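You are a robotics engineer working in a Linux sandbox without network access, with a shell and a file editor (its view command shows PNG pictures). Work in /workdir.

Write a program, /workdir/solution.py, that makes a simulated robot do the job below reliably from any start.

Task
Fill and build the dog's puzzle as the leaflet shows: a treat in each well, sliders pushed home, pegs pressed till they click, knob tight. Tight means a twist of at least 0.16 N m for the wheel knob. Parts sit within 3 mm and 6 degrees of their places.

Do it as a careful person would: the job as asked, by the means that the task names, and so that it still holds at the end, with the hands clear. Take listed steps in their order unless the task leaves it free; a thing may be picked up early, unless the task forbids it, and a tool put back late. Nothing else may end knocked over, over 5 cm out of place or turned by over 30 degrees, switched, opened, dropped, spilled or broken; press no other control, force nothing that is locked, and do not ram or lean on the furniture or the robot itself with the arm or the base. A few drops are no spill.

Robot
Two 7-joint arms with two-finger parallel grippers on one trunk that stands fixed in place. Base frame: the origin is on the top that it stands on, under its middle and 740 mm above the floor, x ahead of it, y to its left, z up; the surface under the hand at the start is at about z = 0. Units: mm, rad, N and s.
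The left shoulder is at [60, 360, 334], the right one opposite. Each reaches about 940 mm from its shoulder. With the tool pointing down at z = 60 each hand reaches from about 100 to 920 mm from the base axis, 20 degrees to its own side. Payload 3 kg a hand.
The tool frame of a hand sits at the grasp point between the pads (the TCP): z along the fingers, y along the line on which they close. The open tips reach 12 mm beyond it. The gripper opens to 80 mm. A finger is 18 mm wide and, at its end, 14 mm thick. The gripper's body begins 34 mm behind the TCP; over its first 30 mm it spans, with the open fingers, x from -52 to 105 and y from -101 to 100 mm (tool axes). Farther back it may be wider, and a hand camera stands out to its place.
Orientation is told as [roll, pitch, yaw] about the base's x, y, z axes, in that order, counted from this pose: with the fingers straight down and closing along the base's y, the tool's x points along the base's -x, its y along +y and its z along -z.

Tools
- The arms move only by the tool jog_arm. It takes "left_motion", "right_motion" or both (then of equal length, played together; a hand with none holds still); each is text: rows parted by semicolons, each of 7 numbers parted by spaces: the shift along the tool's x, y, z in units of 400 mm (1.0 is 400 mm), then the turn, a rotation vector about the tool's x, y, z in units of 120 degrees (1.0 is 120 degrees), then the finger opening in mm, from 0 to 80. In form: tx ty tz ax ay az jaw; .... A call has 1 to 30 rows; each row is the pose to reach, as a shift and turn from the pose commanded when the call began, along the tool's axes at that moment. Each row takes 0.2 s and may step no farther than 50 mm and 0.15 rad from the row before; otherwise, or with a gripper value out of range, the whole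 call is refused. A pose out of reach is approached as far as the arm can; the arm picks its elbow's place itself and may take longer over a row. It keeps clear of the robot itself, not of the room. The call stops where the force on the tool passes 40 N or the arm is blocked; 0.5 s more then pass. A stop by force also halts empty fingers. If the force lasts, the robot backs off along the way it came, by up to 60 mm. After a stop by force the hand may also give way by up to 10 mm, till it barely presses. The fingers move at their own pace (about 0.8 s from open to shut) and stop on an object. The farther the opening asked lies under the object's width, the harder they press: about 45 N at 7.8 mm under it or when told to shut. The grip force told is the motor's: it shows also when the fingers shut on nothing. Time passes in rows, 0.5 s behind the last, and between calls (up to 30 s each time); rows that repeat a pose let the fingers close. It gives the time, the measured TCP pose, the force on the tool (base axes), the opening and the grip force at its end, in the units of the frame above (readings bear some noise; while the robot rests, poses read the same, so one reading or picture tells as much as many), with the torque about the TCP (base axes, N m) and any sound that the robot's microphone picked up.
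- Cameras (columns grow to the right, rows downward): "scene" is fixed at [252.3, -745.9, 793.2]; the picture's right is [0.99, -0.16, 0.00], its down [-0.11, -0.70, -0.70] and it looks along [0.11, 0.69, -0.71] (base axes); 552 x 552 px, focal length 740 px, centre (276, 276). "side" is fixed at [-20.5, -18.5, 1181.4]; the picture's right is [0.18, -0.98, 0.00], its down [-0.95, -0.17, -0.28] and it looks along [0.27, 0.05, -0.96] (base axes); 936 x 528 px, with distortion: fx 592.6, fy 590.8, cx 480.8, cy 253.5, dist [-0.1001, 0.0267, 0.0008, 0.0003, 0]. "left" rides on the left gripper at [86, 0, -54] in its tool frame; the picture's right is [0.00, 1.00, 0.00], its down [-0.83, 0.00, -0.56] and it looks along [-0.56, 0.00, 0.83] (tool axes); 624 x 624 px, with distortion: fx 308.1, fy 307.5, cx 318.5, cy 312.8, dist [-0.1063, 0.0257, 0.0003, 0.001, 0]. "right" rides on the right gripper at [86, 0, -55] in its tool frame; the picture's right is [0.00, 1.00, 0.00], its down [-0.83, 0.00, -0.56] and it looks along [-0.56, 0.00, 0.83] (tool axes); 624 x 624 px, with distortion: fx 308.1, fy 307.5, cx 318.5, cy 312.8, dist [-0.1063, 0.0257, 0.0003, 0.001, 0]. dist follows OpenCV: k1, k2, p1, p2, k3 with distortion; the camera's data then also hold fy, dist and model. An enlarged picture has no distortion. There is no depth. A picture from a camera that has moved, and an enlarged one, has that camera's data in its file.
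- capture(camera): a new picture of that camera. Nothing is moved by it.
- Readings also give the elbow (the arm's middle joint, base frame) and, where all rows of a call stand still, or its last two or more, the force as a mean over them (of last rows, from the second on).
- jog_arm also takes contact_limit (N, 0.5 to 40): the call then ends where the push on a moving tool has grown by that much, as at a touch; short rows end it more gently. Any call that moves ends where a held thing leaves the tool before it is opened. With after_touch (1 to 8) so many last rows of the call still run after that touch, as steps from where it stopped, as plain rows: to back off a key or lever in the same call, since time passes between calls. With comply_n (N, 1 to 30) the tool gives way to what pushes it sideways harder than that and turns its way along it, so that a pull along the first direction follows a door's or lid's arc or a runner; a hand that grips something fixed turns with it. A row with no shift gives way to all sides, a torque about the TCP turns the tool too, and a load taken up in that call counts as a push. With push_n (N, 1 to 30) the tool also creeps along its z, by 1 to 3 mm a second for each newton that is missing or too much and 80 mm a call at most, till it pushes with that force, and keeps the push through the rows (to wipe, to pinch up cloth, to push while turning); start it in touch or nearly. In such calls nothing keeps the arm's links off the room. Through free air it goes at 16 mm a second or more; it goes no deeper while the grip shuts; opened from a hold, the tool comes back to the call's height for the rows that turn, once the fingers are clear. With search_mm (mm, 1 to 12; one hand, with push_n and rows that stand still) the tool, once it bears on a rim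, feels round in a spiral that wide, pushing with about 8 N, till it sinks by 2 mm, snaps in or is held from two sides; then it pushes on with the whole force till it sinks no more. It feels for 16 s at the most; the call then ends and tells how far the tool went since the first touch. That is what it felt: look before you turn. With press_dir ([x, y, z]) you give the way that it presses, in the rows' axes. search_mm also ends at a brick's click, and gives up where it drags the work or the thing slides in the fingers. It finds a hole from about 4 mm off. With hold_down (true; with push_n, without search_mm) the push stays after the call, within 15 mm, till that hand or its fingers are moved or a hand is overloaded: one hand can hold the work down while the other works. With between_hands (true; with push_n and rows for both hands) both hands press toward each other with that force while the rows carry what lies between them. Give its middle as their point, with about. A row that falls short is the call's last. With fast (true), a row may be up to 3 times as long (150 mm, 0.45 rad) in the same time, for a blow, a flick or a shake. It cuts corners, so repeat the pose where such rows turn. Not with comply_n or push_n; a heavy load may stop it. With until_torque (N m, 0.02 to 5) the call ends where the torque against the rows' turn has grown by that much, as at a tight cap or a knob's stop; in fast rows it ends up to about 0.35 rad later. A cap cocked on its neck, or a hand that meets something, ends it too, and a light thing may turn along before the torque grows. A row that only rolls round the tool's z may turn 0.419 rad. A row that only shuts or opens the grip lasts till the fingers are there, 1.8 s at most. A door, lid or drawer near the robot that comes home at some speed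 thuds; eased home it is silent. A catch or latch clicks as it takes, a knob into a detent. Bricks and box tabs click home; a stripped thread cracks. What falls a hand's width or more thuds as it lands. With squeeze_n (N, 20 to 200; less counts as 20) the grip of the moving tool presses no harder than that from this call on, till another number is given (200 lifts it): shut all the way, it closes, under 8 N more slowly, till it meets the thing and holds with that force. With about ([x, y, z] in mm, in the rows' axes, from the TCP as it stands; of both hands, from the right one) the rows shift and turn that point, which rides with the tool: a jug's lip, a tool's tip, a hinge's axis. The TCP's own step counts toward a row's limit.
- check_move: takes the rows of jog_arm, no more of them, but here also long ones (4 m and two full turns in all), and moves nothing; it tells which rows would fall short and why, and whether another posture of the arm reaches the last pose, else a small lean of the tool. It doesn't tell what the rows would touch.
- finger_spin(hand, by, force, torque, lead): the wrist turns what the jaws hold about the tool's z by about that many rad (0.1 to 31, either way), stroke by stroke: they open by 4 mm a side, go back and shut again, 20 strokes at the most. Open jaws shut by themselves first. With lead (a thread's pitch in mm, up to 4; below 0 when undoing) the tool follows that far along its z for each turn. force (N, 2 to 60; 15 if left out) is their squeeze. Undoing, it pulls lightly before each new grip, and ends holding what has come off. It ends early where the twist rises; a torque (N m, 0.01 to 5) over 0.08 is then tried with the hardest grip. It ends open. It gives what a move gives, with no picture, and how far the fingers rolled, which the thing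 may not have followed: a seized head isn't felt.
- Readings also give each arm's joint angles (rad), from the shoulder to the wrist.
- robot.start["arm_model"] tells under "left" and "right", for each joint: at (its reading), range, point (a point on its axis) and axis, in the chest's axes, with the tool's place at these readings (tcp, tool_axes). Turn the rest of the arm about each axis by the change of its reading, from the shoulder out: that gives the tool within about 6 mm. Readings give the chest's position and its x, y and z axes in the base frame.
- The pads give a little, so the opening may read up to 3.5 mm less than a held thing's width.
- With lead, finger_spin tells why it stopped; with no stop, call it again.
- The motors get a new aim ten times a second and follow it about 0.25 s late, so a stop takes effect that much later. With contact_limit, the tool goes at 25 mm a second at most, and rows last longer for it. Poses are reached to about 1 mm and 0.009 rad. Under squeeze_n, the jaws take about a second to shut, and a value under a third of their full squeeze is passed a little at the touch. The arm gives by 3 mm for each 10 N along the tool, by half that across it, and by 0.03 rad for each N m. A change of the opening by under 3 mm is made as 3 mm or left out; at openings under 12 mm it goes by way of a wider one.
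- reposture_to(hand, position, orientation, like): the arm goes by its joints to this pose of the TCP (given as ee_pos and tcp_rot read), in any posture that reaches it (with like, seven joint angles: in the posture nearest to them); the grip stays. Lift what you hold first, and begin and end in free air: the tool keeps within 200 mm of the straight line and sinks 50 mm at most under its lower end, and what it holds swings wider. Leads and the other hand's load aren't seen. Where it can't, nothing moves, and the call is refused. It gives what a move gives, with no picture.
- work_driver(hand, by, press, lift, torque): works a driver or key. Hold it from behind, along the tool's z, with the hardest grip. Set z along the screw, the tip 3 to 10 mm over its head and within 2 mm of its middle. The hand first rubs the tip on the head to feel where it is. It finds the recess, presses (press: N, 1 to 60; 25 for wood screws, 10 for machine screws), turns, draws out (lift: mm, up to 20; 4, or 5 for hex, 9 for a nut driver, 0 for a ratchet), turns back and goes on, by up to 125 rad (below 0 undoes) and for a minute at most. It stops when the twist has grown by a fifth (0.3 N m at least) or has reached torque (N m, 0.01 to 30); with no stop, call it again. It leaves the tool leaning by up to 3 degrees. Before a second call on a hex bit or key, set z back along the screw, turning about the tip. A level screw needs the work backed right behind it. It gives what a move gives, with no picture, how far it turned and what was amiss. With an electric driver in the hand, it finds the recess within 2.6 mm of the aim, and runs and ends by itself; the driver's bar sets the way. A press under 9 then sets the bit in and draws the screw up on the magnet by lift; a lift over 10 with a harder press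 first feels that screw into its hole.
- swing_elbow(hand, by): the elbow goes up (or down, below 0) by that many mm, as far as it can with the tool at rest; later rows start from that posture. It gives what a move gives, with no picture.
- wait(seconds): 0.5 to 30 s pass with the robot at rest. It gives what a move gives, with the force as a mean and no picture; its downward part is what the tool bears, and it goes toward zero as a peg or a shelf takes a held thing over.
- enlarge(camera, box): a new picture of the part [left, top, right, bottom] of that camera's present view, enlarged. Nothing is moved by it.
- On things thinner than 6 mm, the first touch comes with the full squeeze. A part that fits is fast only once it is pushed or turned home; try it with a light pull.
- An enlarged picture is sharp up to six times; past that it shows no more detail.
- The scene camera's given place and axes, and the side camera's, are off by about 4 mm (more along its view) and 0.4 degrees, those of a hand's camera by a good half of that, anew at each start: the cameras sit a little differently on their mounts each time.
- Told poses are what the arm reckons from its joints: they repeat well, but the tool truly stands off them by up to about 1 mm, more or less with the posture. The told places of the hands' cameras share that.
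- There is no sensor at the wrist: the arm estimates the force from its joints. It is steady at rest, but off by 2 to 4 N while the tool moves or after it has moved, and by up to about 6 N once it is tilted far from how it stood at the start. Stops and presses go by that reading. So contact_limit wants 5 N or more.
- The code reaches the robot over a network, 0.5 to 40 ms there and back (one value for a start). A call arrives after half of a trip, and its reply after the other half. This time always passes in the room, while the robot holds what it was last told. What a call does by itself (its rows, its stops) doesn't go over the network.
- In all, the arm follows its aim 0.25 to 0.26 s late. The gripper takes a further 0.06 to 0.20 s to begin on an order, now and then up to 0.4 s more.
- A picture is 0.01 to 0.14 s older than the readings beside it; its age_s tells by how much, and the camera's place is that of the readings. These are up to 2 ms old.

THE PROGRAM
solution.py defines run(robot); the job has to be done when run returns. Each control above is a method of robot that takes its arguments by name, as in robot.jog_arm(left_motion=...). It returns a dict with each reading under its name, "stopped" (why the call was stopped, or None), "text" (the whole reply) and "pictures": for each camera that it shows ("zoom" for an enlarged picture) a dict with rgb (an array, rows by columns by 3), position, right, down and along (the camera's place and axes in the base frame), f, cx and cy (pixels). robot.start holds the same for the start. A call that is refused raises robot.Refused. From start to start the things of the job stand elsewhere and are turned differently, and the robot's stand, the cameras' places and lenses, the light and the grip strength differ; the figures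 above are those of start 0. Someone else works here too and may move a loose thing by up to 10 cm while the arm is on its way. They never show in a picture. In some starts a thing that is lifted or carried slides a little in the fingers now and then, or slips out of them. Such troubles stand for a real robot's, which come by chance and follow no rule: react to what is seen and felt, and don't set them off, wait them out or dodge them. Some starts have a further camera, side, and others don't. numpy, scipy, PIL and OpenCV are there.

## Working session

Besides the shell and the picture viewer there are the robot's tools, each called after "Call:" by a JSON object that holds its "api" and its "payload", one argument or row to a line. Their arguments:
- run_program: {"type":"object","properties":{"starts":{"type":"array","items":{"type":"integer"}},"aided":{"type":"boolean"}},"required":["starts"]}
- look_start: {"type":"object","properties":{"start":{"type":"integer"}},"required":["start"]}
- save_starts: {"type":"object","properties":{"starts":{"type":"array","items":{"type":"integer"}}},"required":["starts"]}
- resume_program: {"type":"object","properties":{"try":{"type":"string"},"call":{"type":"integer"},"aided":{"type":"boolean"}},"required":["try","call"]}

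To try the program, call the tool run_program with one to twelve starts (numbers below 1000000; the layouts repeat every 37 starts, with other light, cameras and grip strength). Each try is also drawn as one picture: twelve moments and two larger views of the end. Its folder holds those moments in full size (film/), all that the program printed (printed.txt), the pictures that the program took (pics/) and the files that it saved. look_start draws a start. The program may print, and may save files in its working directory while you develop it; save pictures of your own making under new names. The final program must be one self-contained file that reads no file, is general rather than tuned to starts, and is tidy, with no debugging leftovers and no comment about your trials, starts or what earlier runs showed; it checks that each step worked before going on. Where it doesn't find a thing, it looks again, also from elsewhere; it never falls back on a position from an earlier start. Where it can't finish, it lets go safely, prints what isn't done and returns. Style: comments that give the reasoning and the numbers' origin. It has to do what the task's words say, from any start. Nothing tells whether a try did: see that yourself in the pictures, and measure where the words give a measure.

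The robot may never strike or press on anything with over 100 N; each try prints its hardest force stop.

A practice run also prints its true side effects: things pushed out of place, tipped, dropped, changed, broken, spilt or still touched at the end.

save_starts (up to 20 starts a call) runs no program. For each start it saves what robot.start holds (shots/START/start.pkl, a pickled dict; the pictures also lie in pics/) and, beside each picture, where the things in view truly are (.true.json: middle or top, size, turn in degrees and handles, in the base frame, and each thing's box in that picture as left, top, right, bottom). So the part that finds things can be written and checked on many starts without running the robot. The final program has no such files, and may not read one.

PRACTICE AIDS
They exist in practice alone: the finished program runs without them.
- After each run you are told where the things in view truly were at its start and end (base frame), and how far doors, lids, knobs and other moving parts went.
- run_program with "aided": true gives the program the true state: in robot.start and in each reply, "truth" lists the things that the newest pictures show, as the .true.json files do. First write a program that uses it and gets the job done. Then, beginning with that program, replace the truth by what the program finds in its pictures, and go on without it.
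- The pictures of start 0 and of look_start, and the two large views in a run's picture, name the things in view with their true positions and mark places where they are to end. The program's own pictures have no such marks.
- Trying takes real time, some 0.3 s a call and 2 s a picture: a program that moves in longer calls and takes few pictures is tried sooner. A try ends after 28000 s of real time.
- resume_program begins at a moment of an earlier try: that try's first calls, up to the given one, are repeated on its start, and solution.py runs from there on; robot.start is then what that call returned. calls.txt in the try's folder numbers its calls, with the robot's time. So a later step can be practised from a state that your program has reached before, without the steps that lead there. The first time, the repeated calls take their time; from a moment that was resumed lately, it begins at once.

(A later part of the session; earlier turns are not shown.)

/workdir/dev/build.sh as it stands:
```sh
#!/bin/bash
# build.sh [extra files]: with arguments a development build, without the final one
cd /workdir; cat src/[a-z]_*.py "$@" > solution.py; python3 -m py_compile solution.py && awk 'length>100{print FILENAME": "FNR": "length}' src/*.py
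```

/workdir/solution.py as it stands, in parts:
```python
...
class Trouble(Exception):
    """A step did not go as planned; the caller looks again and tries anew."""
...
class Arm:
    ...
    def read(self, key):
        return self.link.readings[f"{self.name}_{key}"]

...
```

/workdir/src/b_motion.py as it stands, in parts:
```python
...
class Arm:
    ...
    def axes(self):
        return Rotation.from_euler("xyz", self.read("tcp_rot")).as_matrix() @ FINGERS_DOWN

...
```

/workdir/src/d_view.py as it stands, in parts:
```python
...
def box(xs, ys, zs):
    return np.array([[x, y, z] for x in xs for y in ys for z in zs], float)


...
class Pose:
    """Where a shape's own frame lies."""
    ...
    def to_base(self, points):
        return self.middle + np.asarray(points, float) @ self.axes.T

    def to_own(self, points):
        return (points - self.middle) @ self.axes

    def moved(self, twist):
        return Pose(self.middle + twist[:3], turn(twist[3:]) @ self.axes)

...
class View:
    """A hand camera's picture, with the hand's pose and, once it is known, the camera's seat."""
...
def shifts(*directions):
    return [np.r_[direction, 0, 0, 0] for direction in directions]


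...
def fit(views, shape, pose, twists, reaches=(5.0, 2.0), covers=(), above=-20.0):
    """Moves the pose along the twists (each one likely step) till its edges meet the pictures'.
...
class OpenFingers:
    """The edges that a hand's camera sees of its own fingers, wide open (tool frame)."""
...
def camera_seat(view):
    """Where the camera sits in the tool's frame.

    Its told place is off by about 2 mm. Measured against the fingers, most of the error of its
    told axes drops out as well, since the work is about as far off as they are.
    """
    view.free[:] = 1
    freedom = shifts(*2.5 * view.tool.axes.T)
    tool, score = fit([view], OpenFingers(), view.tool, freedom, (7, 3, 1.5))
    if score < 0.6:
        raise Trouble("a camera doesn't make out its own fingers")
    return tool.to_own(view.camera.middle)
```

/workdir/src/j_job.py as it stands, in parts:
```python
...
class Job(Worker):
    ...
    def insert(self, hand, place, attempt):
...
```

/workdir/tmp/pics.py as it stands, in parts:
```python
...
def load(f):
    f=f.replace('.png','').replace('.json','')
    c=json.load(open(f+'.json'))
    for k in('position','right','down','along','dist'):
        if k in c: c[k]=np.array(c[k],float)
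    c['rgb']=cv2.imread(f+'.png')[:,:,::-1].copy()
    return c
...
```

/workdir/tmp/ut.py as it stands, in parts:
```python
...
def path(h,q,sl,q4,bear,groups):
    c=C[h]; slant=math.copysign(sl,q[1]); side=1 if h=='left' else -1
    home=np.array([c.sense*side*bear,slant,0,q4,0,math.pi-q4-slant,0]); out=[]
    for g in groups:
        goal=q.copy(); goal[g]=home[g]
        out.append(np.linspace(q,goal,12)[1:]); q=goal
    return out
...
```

View /workdir/tmp/v.png

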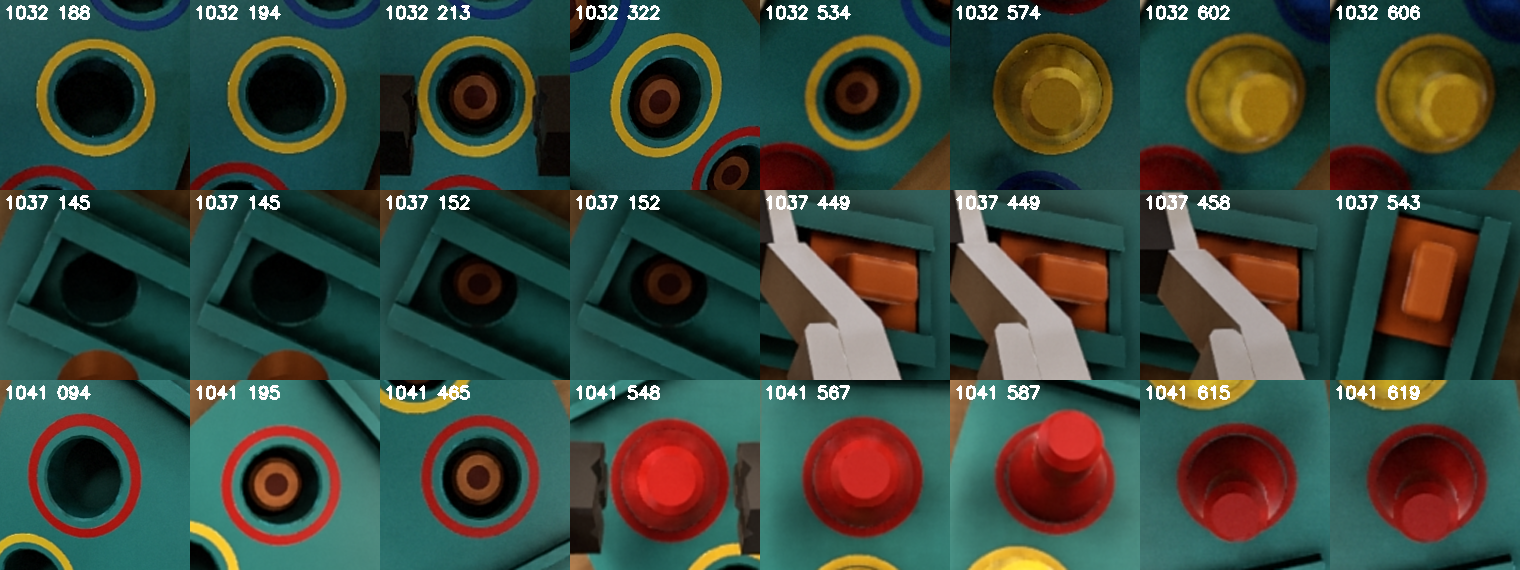

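```bash
cd /workdir; sed -n 130,262p src/d_view.py; cat > tmp/seat.py <<'E'
import sys,glob,json,os,math,numpy as np,cv2
sys.path.insert(0,'/workdir'); import solution as S
C=np.array([[0,1,0],[-0.829,0,-0.559],[-0.559,0,0.829]]).T
def view(p):
    j=json.load(open(p[:-4]+'.json')); pos=np.array(j['position']); j['rgb']=cv2.imread(p)[...,::-1].copy()
    A=np.array([j[k] for k in('right','down','along')]).T@C.T
    return S.View(j,S.Pose(pos-A@[86,0,-54.5],A),80)
def seat(p):
    v=view(p); v.free[:]=1
    tool,score=S.fit([v],S.OpenFingers(),v.tool,S.shifts(*2.5*v.tool.axes.T),(7,3,1.5))
    return np.round(tool.to_own(v.camera.middle),1),round(score,2)
if __name__=='__main__':
    for n in ('000_left','005_left','017_left','000_right','011_right','022_right','026_right'):
        print(n,*seat(f'runs/054_start1038/pics/{n}.png'))
E
python3 tmp/seat.py; python3 -c "
import cv2,numpy as np
cv2.imwrite('tmp/v.png',np.hstack([cv2.imread(f'runs/054_start1038/pics/{n}.png') for n in ('011_right','022_right')]))"
```

```text
        pixels = view.project(points)
        along = view.project(points + 0.1 * tangents @ pose.axes.T) - pixels
        along /= np.linalg.norm(along, axis=1, keepdims=True) + 1e-9
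        free = view.clear_of(covers)
        seen = (view.sample(free, pixels) > 0) & (points[:, 2] > above)
        self.view = view
        self.own, self.points, self.pixels = own[seen], points[seen], pixels[seen]
        self.normals = along[seen, ::-1] * [-1, 1]
        self.step = max(0.4, 2 * reach * view.scale(pose.middle) / (self.COUNT - 1))
        self.strength = np.zeros((0, self.COUNT))
        if seen.any():
            self.strength = self.measure(along[seen], free)

    def measure(self, along, free):
        offsets = (np.arange(self.COUNT) - self.COUNT // 2) * self.step
        lines = self.pixels[:, None] + offsets[:, None] * self.normals[:, None]
        tones = sum(self.view.sample(self.view.tones, lines + side * along[:, None])
                    for side in (-1.5, 0, 1.5)) / 3
        slope = np.linalg.norm(np.gradient(tones, axis=1), axis=2) / min(self.step, 1.5)
        slope *= self.view.sample(free, lines) > 0
        # Each clear edge becomes a peak near 1, whatever its contrast; the wood's grain and
        # the picture's noise, with slopes of about 0.01 a pixel, stay low.
        nearby = ndimage.maximum_filter1d(slope, 2 * math.ceil(3 / self.step) + 1, axis=1)
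        return (slope / (nearby + 1e-6)) ** 2 * nearby ** 2 / (nearby ** 2 + 0.025 ** 2)

    def rates(self, middle, twists):
        """How many steps each edge point moves along its line for each twist."""
        shifts = twists[:, None, :3] + np.cross(twists[:, None, 3:], self.points - middle)
        moved = self.view.project(self.points + 0.01 * shifts) - self.pixels
        return np.einsum("kij,ij->ik", moved, self.normals) / (0.01 * self.step)

    def nearest_peaks(self, width):
        """Offset (steps) and strength of the edge within this many pixels of the prediction."""
        middle, rows = self.COUNT // 2, np.arange(len(self.strength))
        closeness = np.exp(-0.5 * ((np.arange(self.COUNT) - middle) * self.step / width) ** 2)
        index = np.clip((self.strength * closeness).argmax(1), 1, self.COUNT - 2)
        for _ in range(3):
            before, at, after = (self.strength[rows, index + k] for k in (-1, 0, 1))
            index = np.clip(index + (after > at) - (before > np.maximum(at, after)), 1,
                            self.COUNT - 2)
        before, at, after = (self.strength[rows, index + k] for k in (-1, 0, 1))
        fraction = np.clip((before - after) / (2 * np.minimum(before - 2 * at + after, -1e-6)),
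                           -1, 1)
        return index + fraction - middle, at * closeness[index]


def shifts(*directions):
    return [np.r_[direction, 0, 0, 0] for direction in directions]


def swings(*directions):
    return [np.r_[0, 0, 0, direction] for direction in directions]


def vote(strength, rates, spread, random):
    """The change of pose that most edge points agree on, by narrowing random draws."""
    rows, middle = np.arange(len(strength)), strength.shape[1] // 2
    mean = np.zeros(rates.shape[1])
    for blur in (2.0, 1.4, 1.0, 0.6):
        smooth = ndimage.gaussian_filter1d(strength, blur, axis=1)
        smooth[:, [0, -1]] = smooth.mean()
        draws = random.multivariate_normal(mean, spread, 300, method="cholesky")
        draws[0] = mean
        index = np.clip(np.rint(draws @ rates.T).astype(int) + middle, 0, 2 * middle)
        scores = smooth[rows, index].mean(1) - 0.002 * (draws ** 2).sum(1)
        best = draws[np.argsort(-scores)[:25]]
        mean = best[:4].mean(0)
        spread = 0.1 * spread + (best - mean).T @ (best - mean) / len(best)
    return mean


def fit(views, shape, pose, twists, reaches=(5.0, 2.0), covers=(), above=-20.0):
    """Moves the pose along the twists (each one likely step) till its edges meet the pictures'.

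    Edges behind the covers (convex bodies) or sunk below a height are left out. Gives the pose
    and a score from 0 to 1: the share of edge points that lie on an edge.
    """
    twists, random = np.array(twists, float), np.random.default_rng(0)
    for reach in (*reaches, None, None):
        probes = [Probes(view, shape, pose, reach or 1.5, covers, above) for view in views]
        rates = np.vstack([p.rates(pose.middle, twists) for p in probes if len(p.points)]
                          or [np.zeros((0, len(twists)))])
        if len(rates) < 20:
            return pose, 0.0
        if reach:
            spread = np.linalg.inv(rates.T @ rates / len(rates) / 6 ** 2 + np.eye(len(twists)))
            change = vote(np.vstack([p.strength for p in probes]), rates, spread, random)
        else:
            peaks = [p.nearest_peaks(max(1.2, 0.35 * p.view.scale(pose.middle))) for p in probes]
            offsets, weights = (np.concatenate(part) for part in zip(*peaks))
            weighted = rates.T * weights
            change = np.linalg.solve(weighted @ rates + 4 * np.eye(len(twists)), weighted @ offsets)
        pose = pose.moved(change @ twists)
    return pose, float(weights.mean())


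X_AXIS, Y_AXIS = np.eye(3)[:2]
LEVEL_FREEDOM = shifts(3 * X_AXIS, 3 * Y_AXIS) + swings(0.02 * UP)


def fit_board(views, board, covers=()):
    """The board's pose and score near a guess.

    A board that is shifted along its rails still matches half of its edges, so a fit that
    isn't plainly good is begun again from all round.
    """
    best = fit(views, BOARD, board, LEVEL_FREEDOM, (6, 2), covers)
    for angle in np.arange(8) * math.pi / 4:
        if best[1] < 0.68:
            start = Pose(board.middle + 10 * level(angle), board.axes)
            trial = fit(views, BOARD, start, LEVEL_FREEDOM, (8, 3), covers)
            best = trial if trial[1] > best[1] + 0.02 else best
    return best


class OpenFingers:
    """The edges that a hand's camera sees of its own fingers, wide open (tool frame)."""

    ENDS = np.array([[(7.3, 50.2, -4.6), (7.3, 50.2, 10.8)], [(7.3, 41, 10.9), (7.3, 50, 10.9)],
                     [(7.3, 55.5, -4.6), (7.3, 55.5, 10.8)],
                     [(7.3, 56.9, -4.6), (7.3, 65.9, -17.8)],
                     [(7.3, 48.9, -4.6), (-10.7, 48.9, -4.6)],
                     [(-10.7, 41, -4.1), (-10.7, 48, -4.1)],
                     [(-10.7, 48.6, -4.6), (-10.7, 57, -20.8)]])

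    def edges(self, _eye):
        lines = np.vstack([self.ENDS, self.ENDS * [1, -1, 1]])
        return (np.vstack([np.linspace(a, b, 11)[1:-1] for a, b in lines]),
                np.repeat([unit(b - a) for a, b in lines], 9, axis=0))


def camera_seat(view):
    """Where the camera sits in the tool's frame.
000_left [ 87.8  -3.3 -54.7] 0.91
005_left [ 87.8  -3.2 -54.7] 0.93
017_left [ 87.8  -3.2 -54.7] 0.92
000_right [ 89.   -3.2 -54.5] 0.48
011_right [ 81.9   1.7 -47.5] 0.89
022_right [ 81.9   1.7 -47.5] 0.86
026_right [ 86.3  -1.2 -59.3] 0.44
```

View /workdir/tmp/v.png

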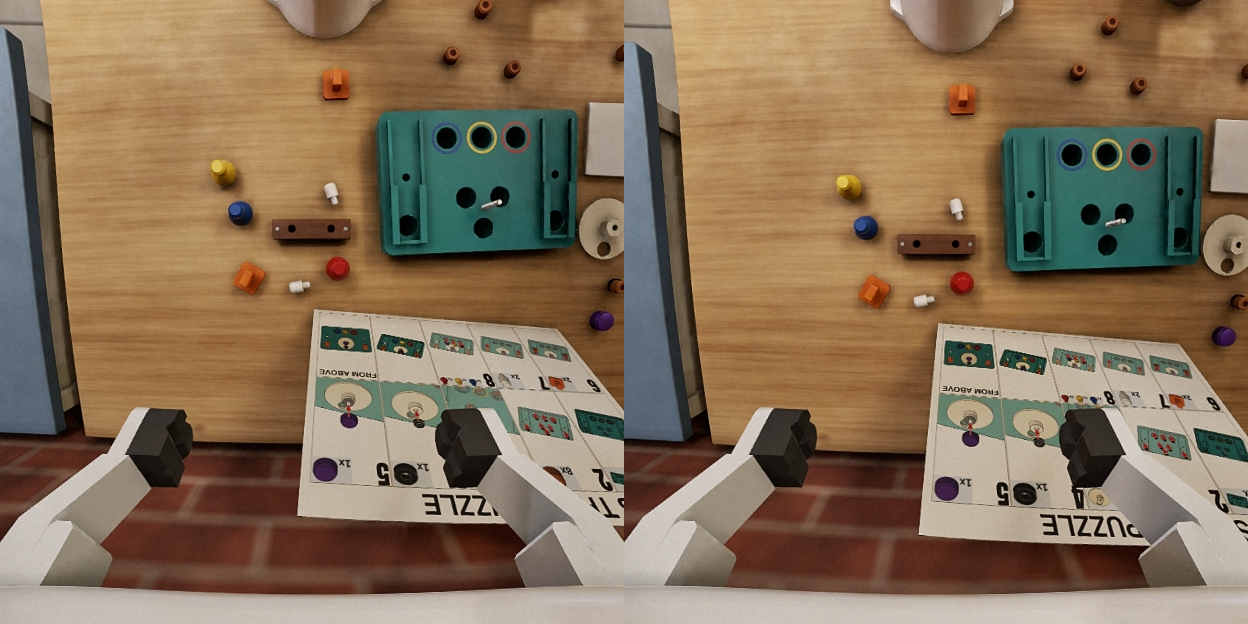

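```bash
cd /workdir; nproc; cat > tmp/seat2.py <<'E'
import sys,glob,os,time,numpy as np
sys.path.insert(0,'/workdir/tmp'); from seat import *
from multiprocessing import Pool
def one(v,tool0,depths,side=()):
    fr=S.shifts(*2.5*v.tool.axes.T); A=v.camera.axes
    st=[tool0.moved(np.r_[d*A[:,2],0,0,0]) for d in depths]+[tool0.moved(np.r_[A@s,0,0,0]) for s in side]
    return max((S.fit([v],S.OpenFingers(),t,fr,(7,3,1.5)) for t in st),key=lambda f:f[1])
def job(p):
    v=view(p); v.free[:]=1
    ref,rs=one(v,v.tool,(0,-4,4,-8,8,-12,12))
    rng=np.random.default_rng(abs(hash(p))%1000); out=[]
    for k in range(6):
        e=rng.normal(size=3)*[3,3,7]
        t0=ref.moved(np.r_[v.camera.axes@e,0,0,0]); r=[*e]
        for depths in ((0,),(0,-5,5,-10,10)):
            t,s=one(v,t0,depths); r+=[np.linalg.norm(t.middle-ref.middle),s]
        out.append(r)
    return p,rs,(ref.middle-v.tool.middle)@v.camera.axes,out
P=[]
for d in sorted(glob.glob('runs/047_*')+glob.glob('runs/05[1-4]_*')):
    for h in('left','right'): P.append(sorted(glob.glob(d+f'/pics/*_{h}.png'))[1])
t=time.time()
with Pool(4) as pool: R=pool.map(job,P)
print(len(P),time.time()-t)
E=np.array([r[2] for r in R]); print('true offsets std',E.std(0),'max',abs(E).max(0),'least score',min(r[1] for r in R))
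X=np.vstack([r[3] for r in R])
for name,c in(('old',3),('new',5)):
    print(name,'refused',(X[:,c+1]<0.6).sum(),'wrong but accepted',((X[:,c+1]>=0.6)&(X[:,c]>0.7)).sum(),'of',len(X))
print(np.round(X[(X[:,6]<0.6)|(X[:,5]>0.7)],1)); print(np.round(X[(X[:,4]>=0.6)&(X[:,3]>0.7)],2))
E
OMP_NUM_THREADS=1 python3 tmp/seat2.py
```

```text
2
84 20.754550218582153
true offsets std [1.619486   1.41197558 2.48516472] max [4.69035312 3.81346493 8.09227328] least score 0.7697694662361675
old refused 110 wrong but accepted 0 of 504
new refused 21 wrong but accepted 0 of 504
[[  1.4   6.2 -10.   17.7   0.4   9.    0.4]
 [  0.5   7.7  -5.7  13.5   0.4   9.2   0.5]
 [ -3.9   4.   19.3  18.    0.5  11.3   0.5]
 [ -4.7  -5.2   7.2   5.5   0.4   2.3   0.6]
 [  5.2   3.4 -11.8  17.3   0.2   4.7   0.4]
 [  8.6  -1.8   7.3  11.4   0.5  22.6   0.5]
 [ -5.   -4.6  16.8  15.2   0.4  25.9   0.5]
 [ -1.1   5.5  -5.3  13.2   0.3   7.8   0.5]
 [  8.4   4.5   1.2   7.9   0.4  12.1   0.5]
 [  0.9  -7.3  -4.3  13.8   0.4  13.7   0.5]
 [  9.2   0.9   0.6  13.4   0.4  19.2   0.5]
 [ -6.9   3.6  -4.5   5.2   0.4   7.9   0.6]
 [  3.    6.2  -5.5  18.1   0.4   8.    0.5]
 [ -1.5   8.3   3.7   8.    0.6   8.    0.6]
 [  0.8  -1.   20.7  21.2   0.4  30.6   0.4]
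 [  6.    2.4  20.   16.9   0.5  11.3   0.5]
 [ -8.9  -3.    6.6  14.9   0.4   6.1   0.5]
 [  8.4   0.4 -13.7  15.2   0.4  10.    0.4]
 [ -2.5  -7.    7.6   9.6   0.4  12.8   0.5]
 [ -5.   -4.9  19.3  24.4   0.4  24.4   0.4]
 [ -1.3   6.6 -14.   13.9   0.3  20.6   0.4]]
[]
```

```bash
cd /workdir; python3 - <<'E'
p='src/d_view.py'; s=open(p).read()
old=s[s.index('    Its told place is off by about 2 mm. Measured'):s.index('    if score < 0.6:\n        raise Trouble("a camera')]
new='''    Its told place is off by about 2 mm, and along its view it can be several times that, so the
    fit is begun from all round. Measured against the fingers, most of the error of its told axes
    drops out as well, since the work is about as far off as they are.
    """
    view.free[:] = 1
    freedom = shifts(*2.5 * view.tool.axes.T)
    offsets = box((-5, 0, 5), (-5, 0, 5), (-7, 0, 7)) @ view.camera.axes.T
    tool, score = max((fit([view], OpenFingers(), view.tool.moved(twist), freedom, (7, 3, 1.5))
                       for twist in shifts(*offsets)), key=lambda fitted: fitted[1])
'''
open(p,'w').write(s.replace(old,new))
E
dev/build.sh; diff tmp/solution_clean_1340.py solution.py; cat > tmp/seat3.py <<'E'
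import sys,glob,os,time,numpy as np
sys.path.insert(0,'/workdir/tmp'); from seat import *
from multiprocessing import Pool
def job(p):
    old,os_=seat(p)
    t=time.process_time(); new=S.camera_seat(view(p)); t=time.process_time()-t
    rng=np.random.default_rng(len(p)+sum(map(ord,p))); out=[]
    for k in range(4):
        v=view(p); e=rng.normal(size=3)*[3,3,7]
        # the told camera place is wrong by e
        v.camera=S.Pose(v.tool.to_base(new)+v.camera.axes@e,v.camera.axes)
        try: r=np.linalg.norm(S.camera_seat(v)-new)
        except S.Trouble: r=-1
        out.append([*e,r])
    return np.linalg.norm(old-new),os_,t,out
P=[]
for d in sorted(glob.glob('runs/047_*')+glob.glob('runs/05[1-4]_*')):
    for h in('left','right'): P.append(sorted(glob.glob(d+f'/pics/*_{h}.png'))[1])
P+=[f'runs/054_start1038/pics/{n}.png' for n in('000_right','026_right')]
with Pool(2) as pool: R=pool.map(job,P)
print('change against the former fit',np.round(sorted(r[0] for r in R)[-6:],2),'time',np.mean([r[2] for r in R]))
X=np.vstack([r[3] for r in R]); print(len(X),'refused',(X[:,3]<0).sum(),'largest error',X[:,3].max()); print(np.round(X[(X[:,3]<0)|(X[:,3]>0.5)],1))
for n in('000_right','011_right','026_right'): print(np.round(S.camera_seat(view(f'runs/054_start1038/pics/{n}.png')),1))
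E
OMP_NUM_THREADS=1 python3 tmp/seat3.py
```

```text
791,792c791,793
<     Its told place is off by about 2 mm. Measured against the fingers, most of the error of its
<     told axes drops out as well, since the work is about as far off as they are.
---
>     Its told place is off by about 2 mm, and along its view it can be several times that, so the
>     fit is begun from all round. Measured against the fingers, most of the error of its told axes
>     drops out as well, since the work is about as far off as they are.
796c797,799
<     tool, score = fit([view], OpenFingers(), view.tool, freedom, (7, 3, 1.5))
---
>     offsets = box((-5, 0, 5), (-5, 0, 5), (-7, 0, 7)) @ view.camera.axes.T
>     tool, score = max((fit([view], OpenFingers(), view.tool.moved(twist), freedom, (7, 3, 1.5))
>                        for twist in shifts(*offsets)), key=lambda fitted: fitted[1])
change against the former fit [ 0.07  0.07  0.08  0.08 11.18 12.95] time 0.3092964386976748
344 refused 1 largest error 0.02911090962201408
[[-0.9  3.2 22.1 -1. ]]
[ 81.9   1.7 -47.4]
[ 81.9   1.7 -47.5]
[ 81.9   1.7 -47.5]
```

```bash
cd /workdir; cp solution.py tmp/solution_clean_1425.py; grep -cE "truth|pickle|open\(|_log" solution.py
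```

```text
0
```

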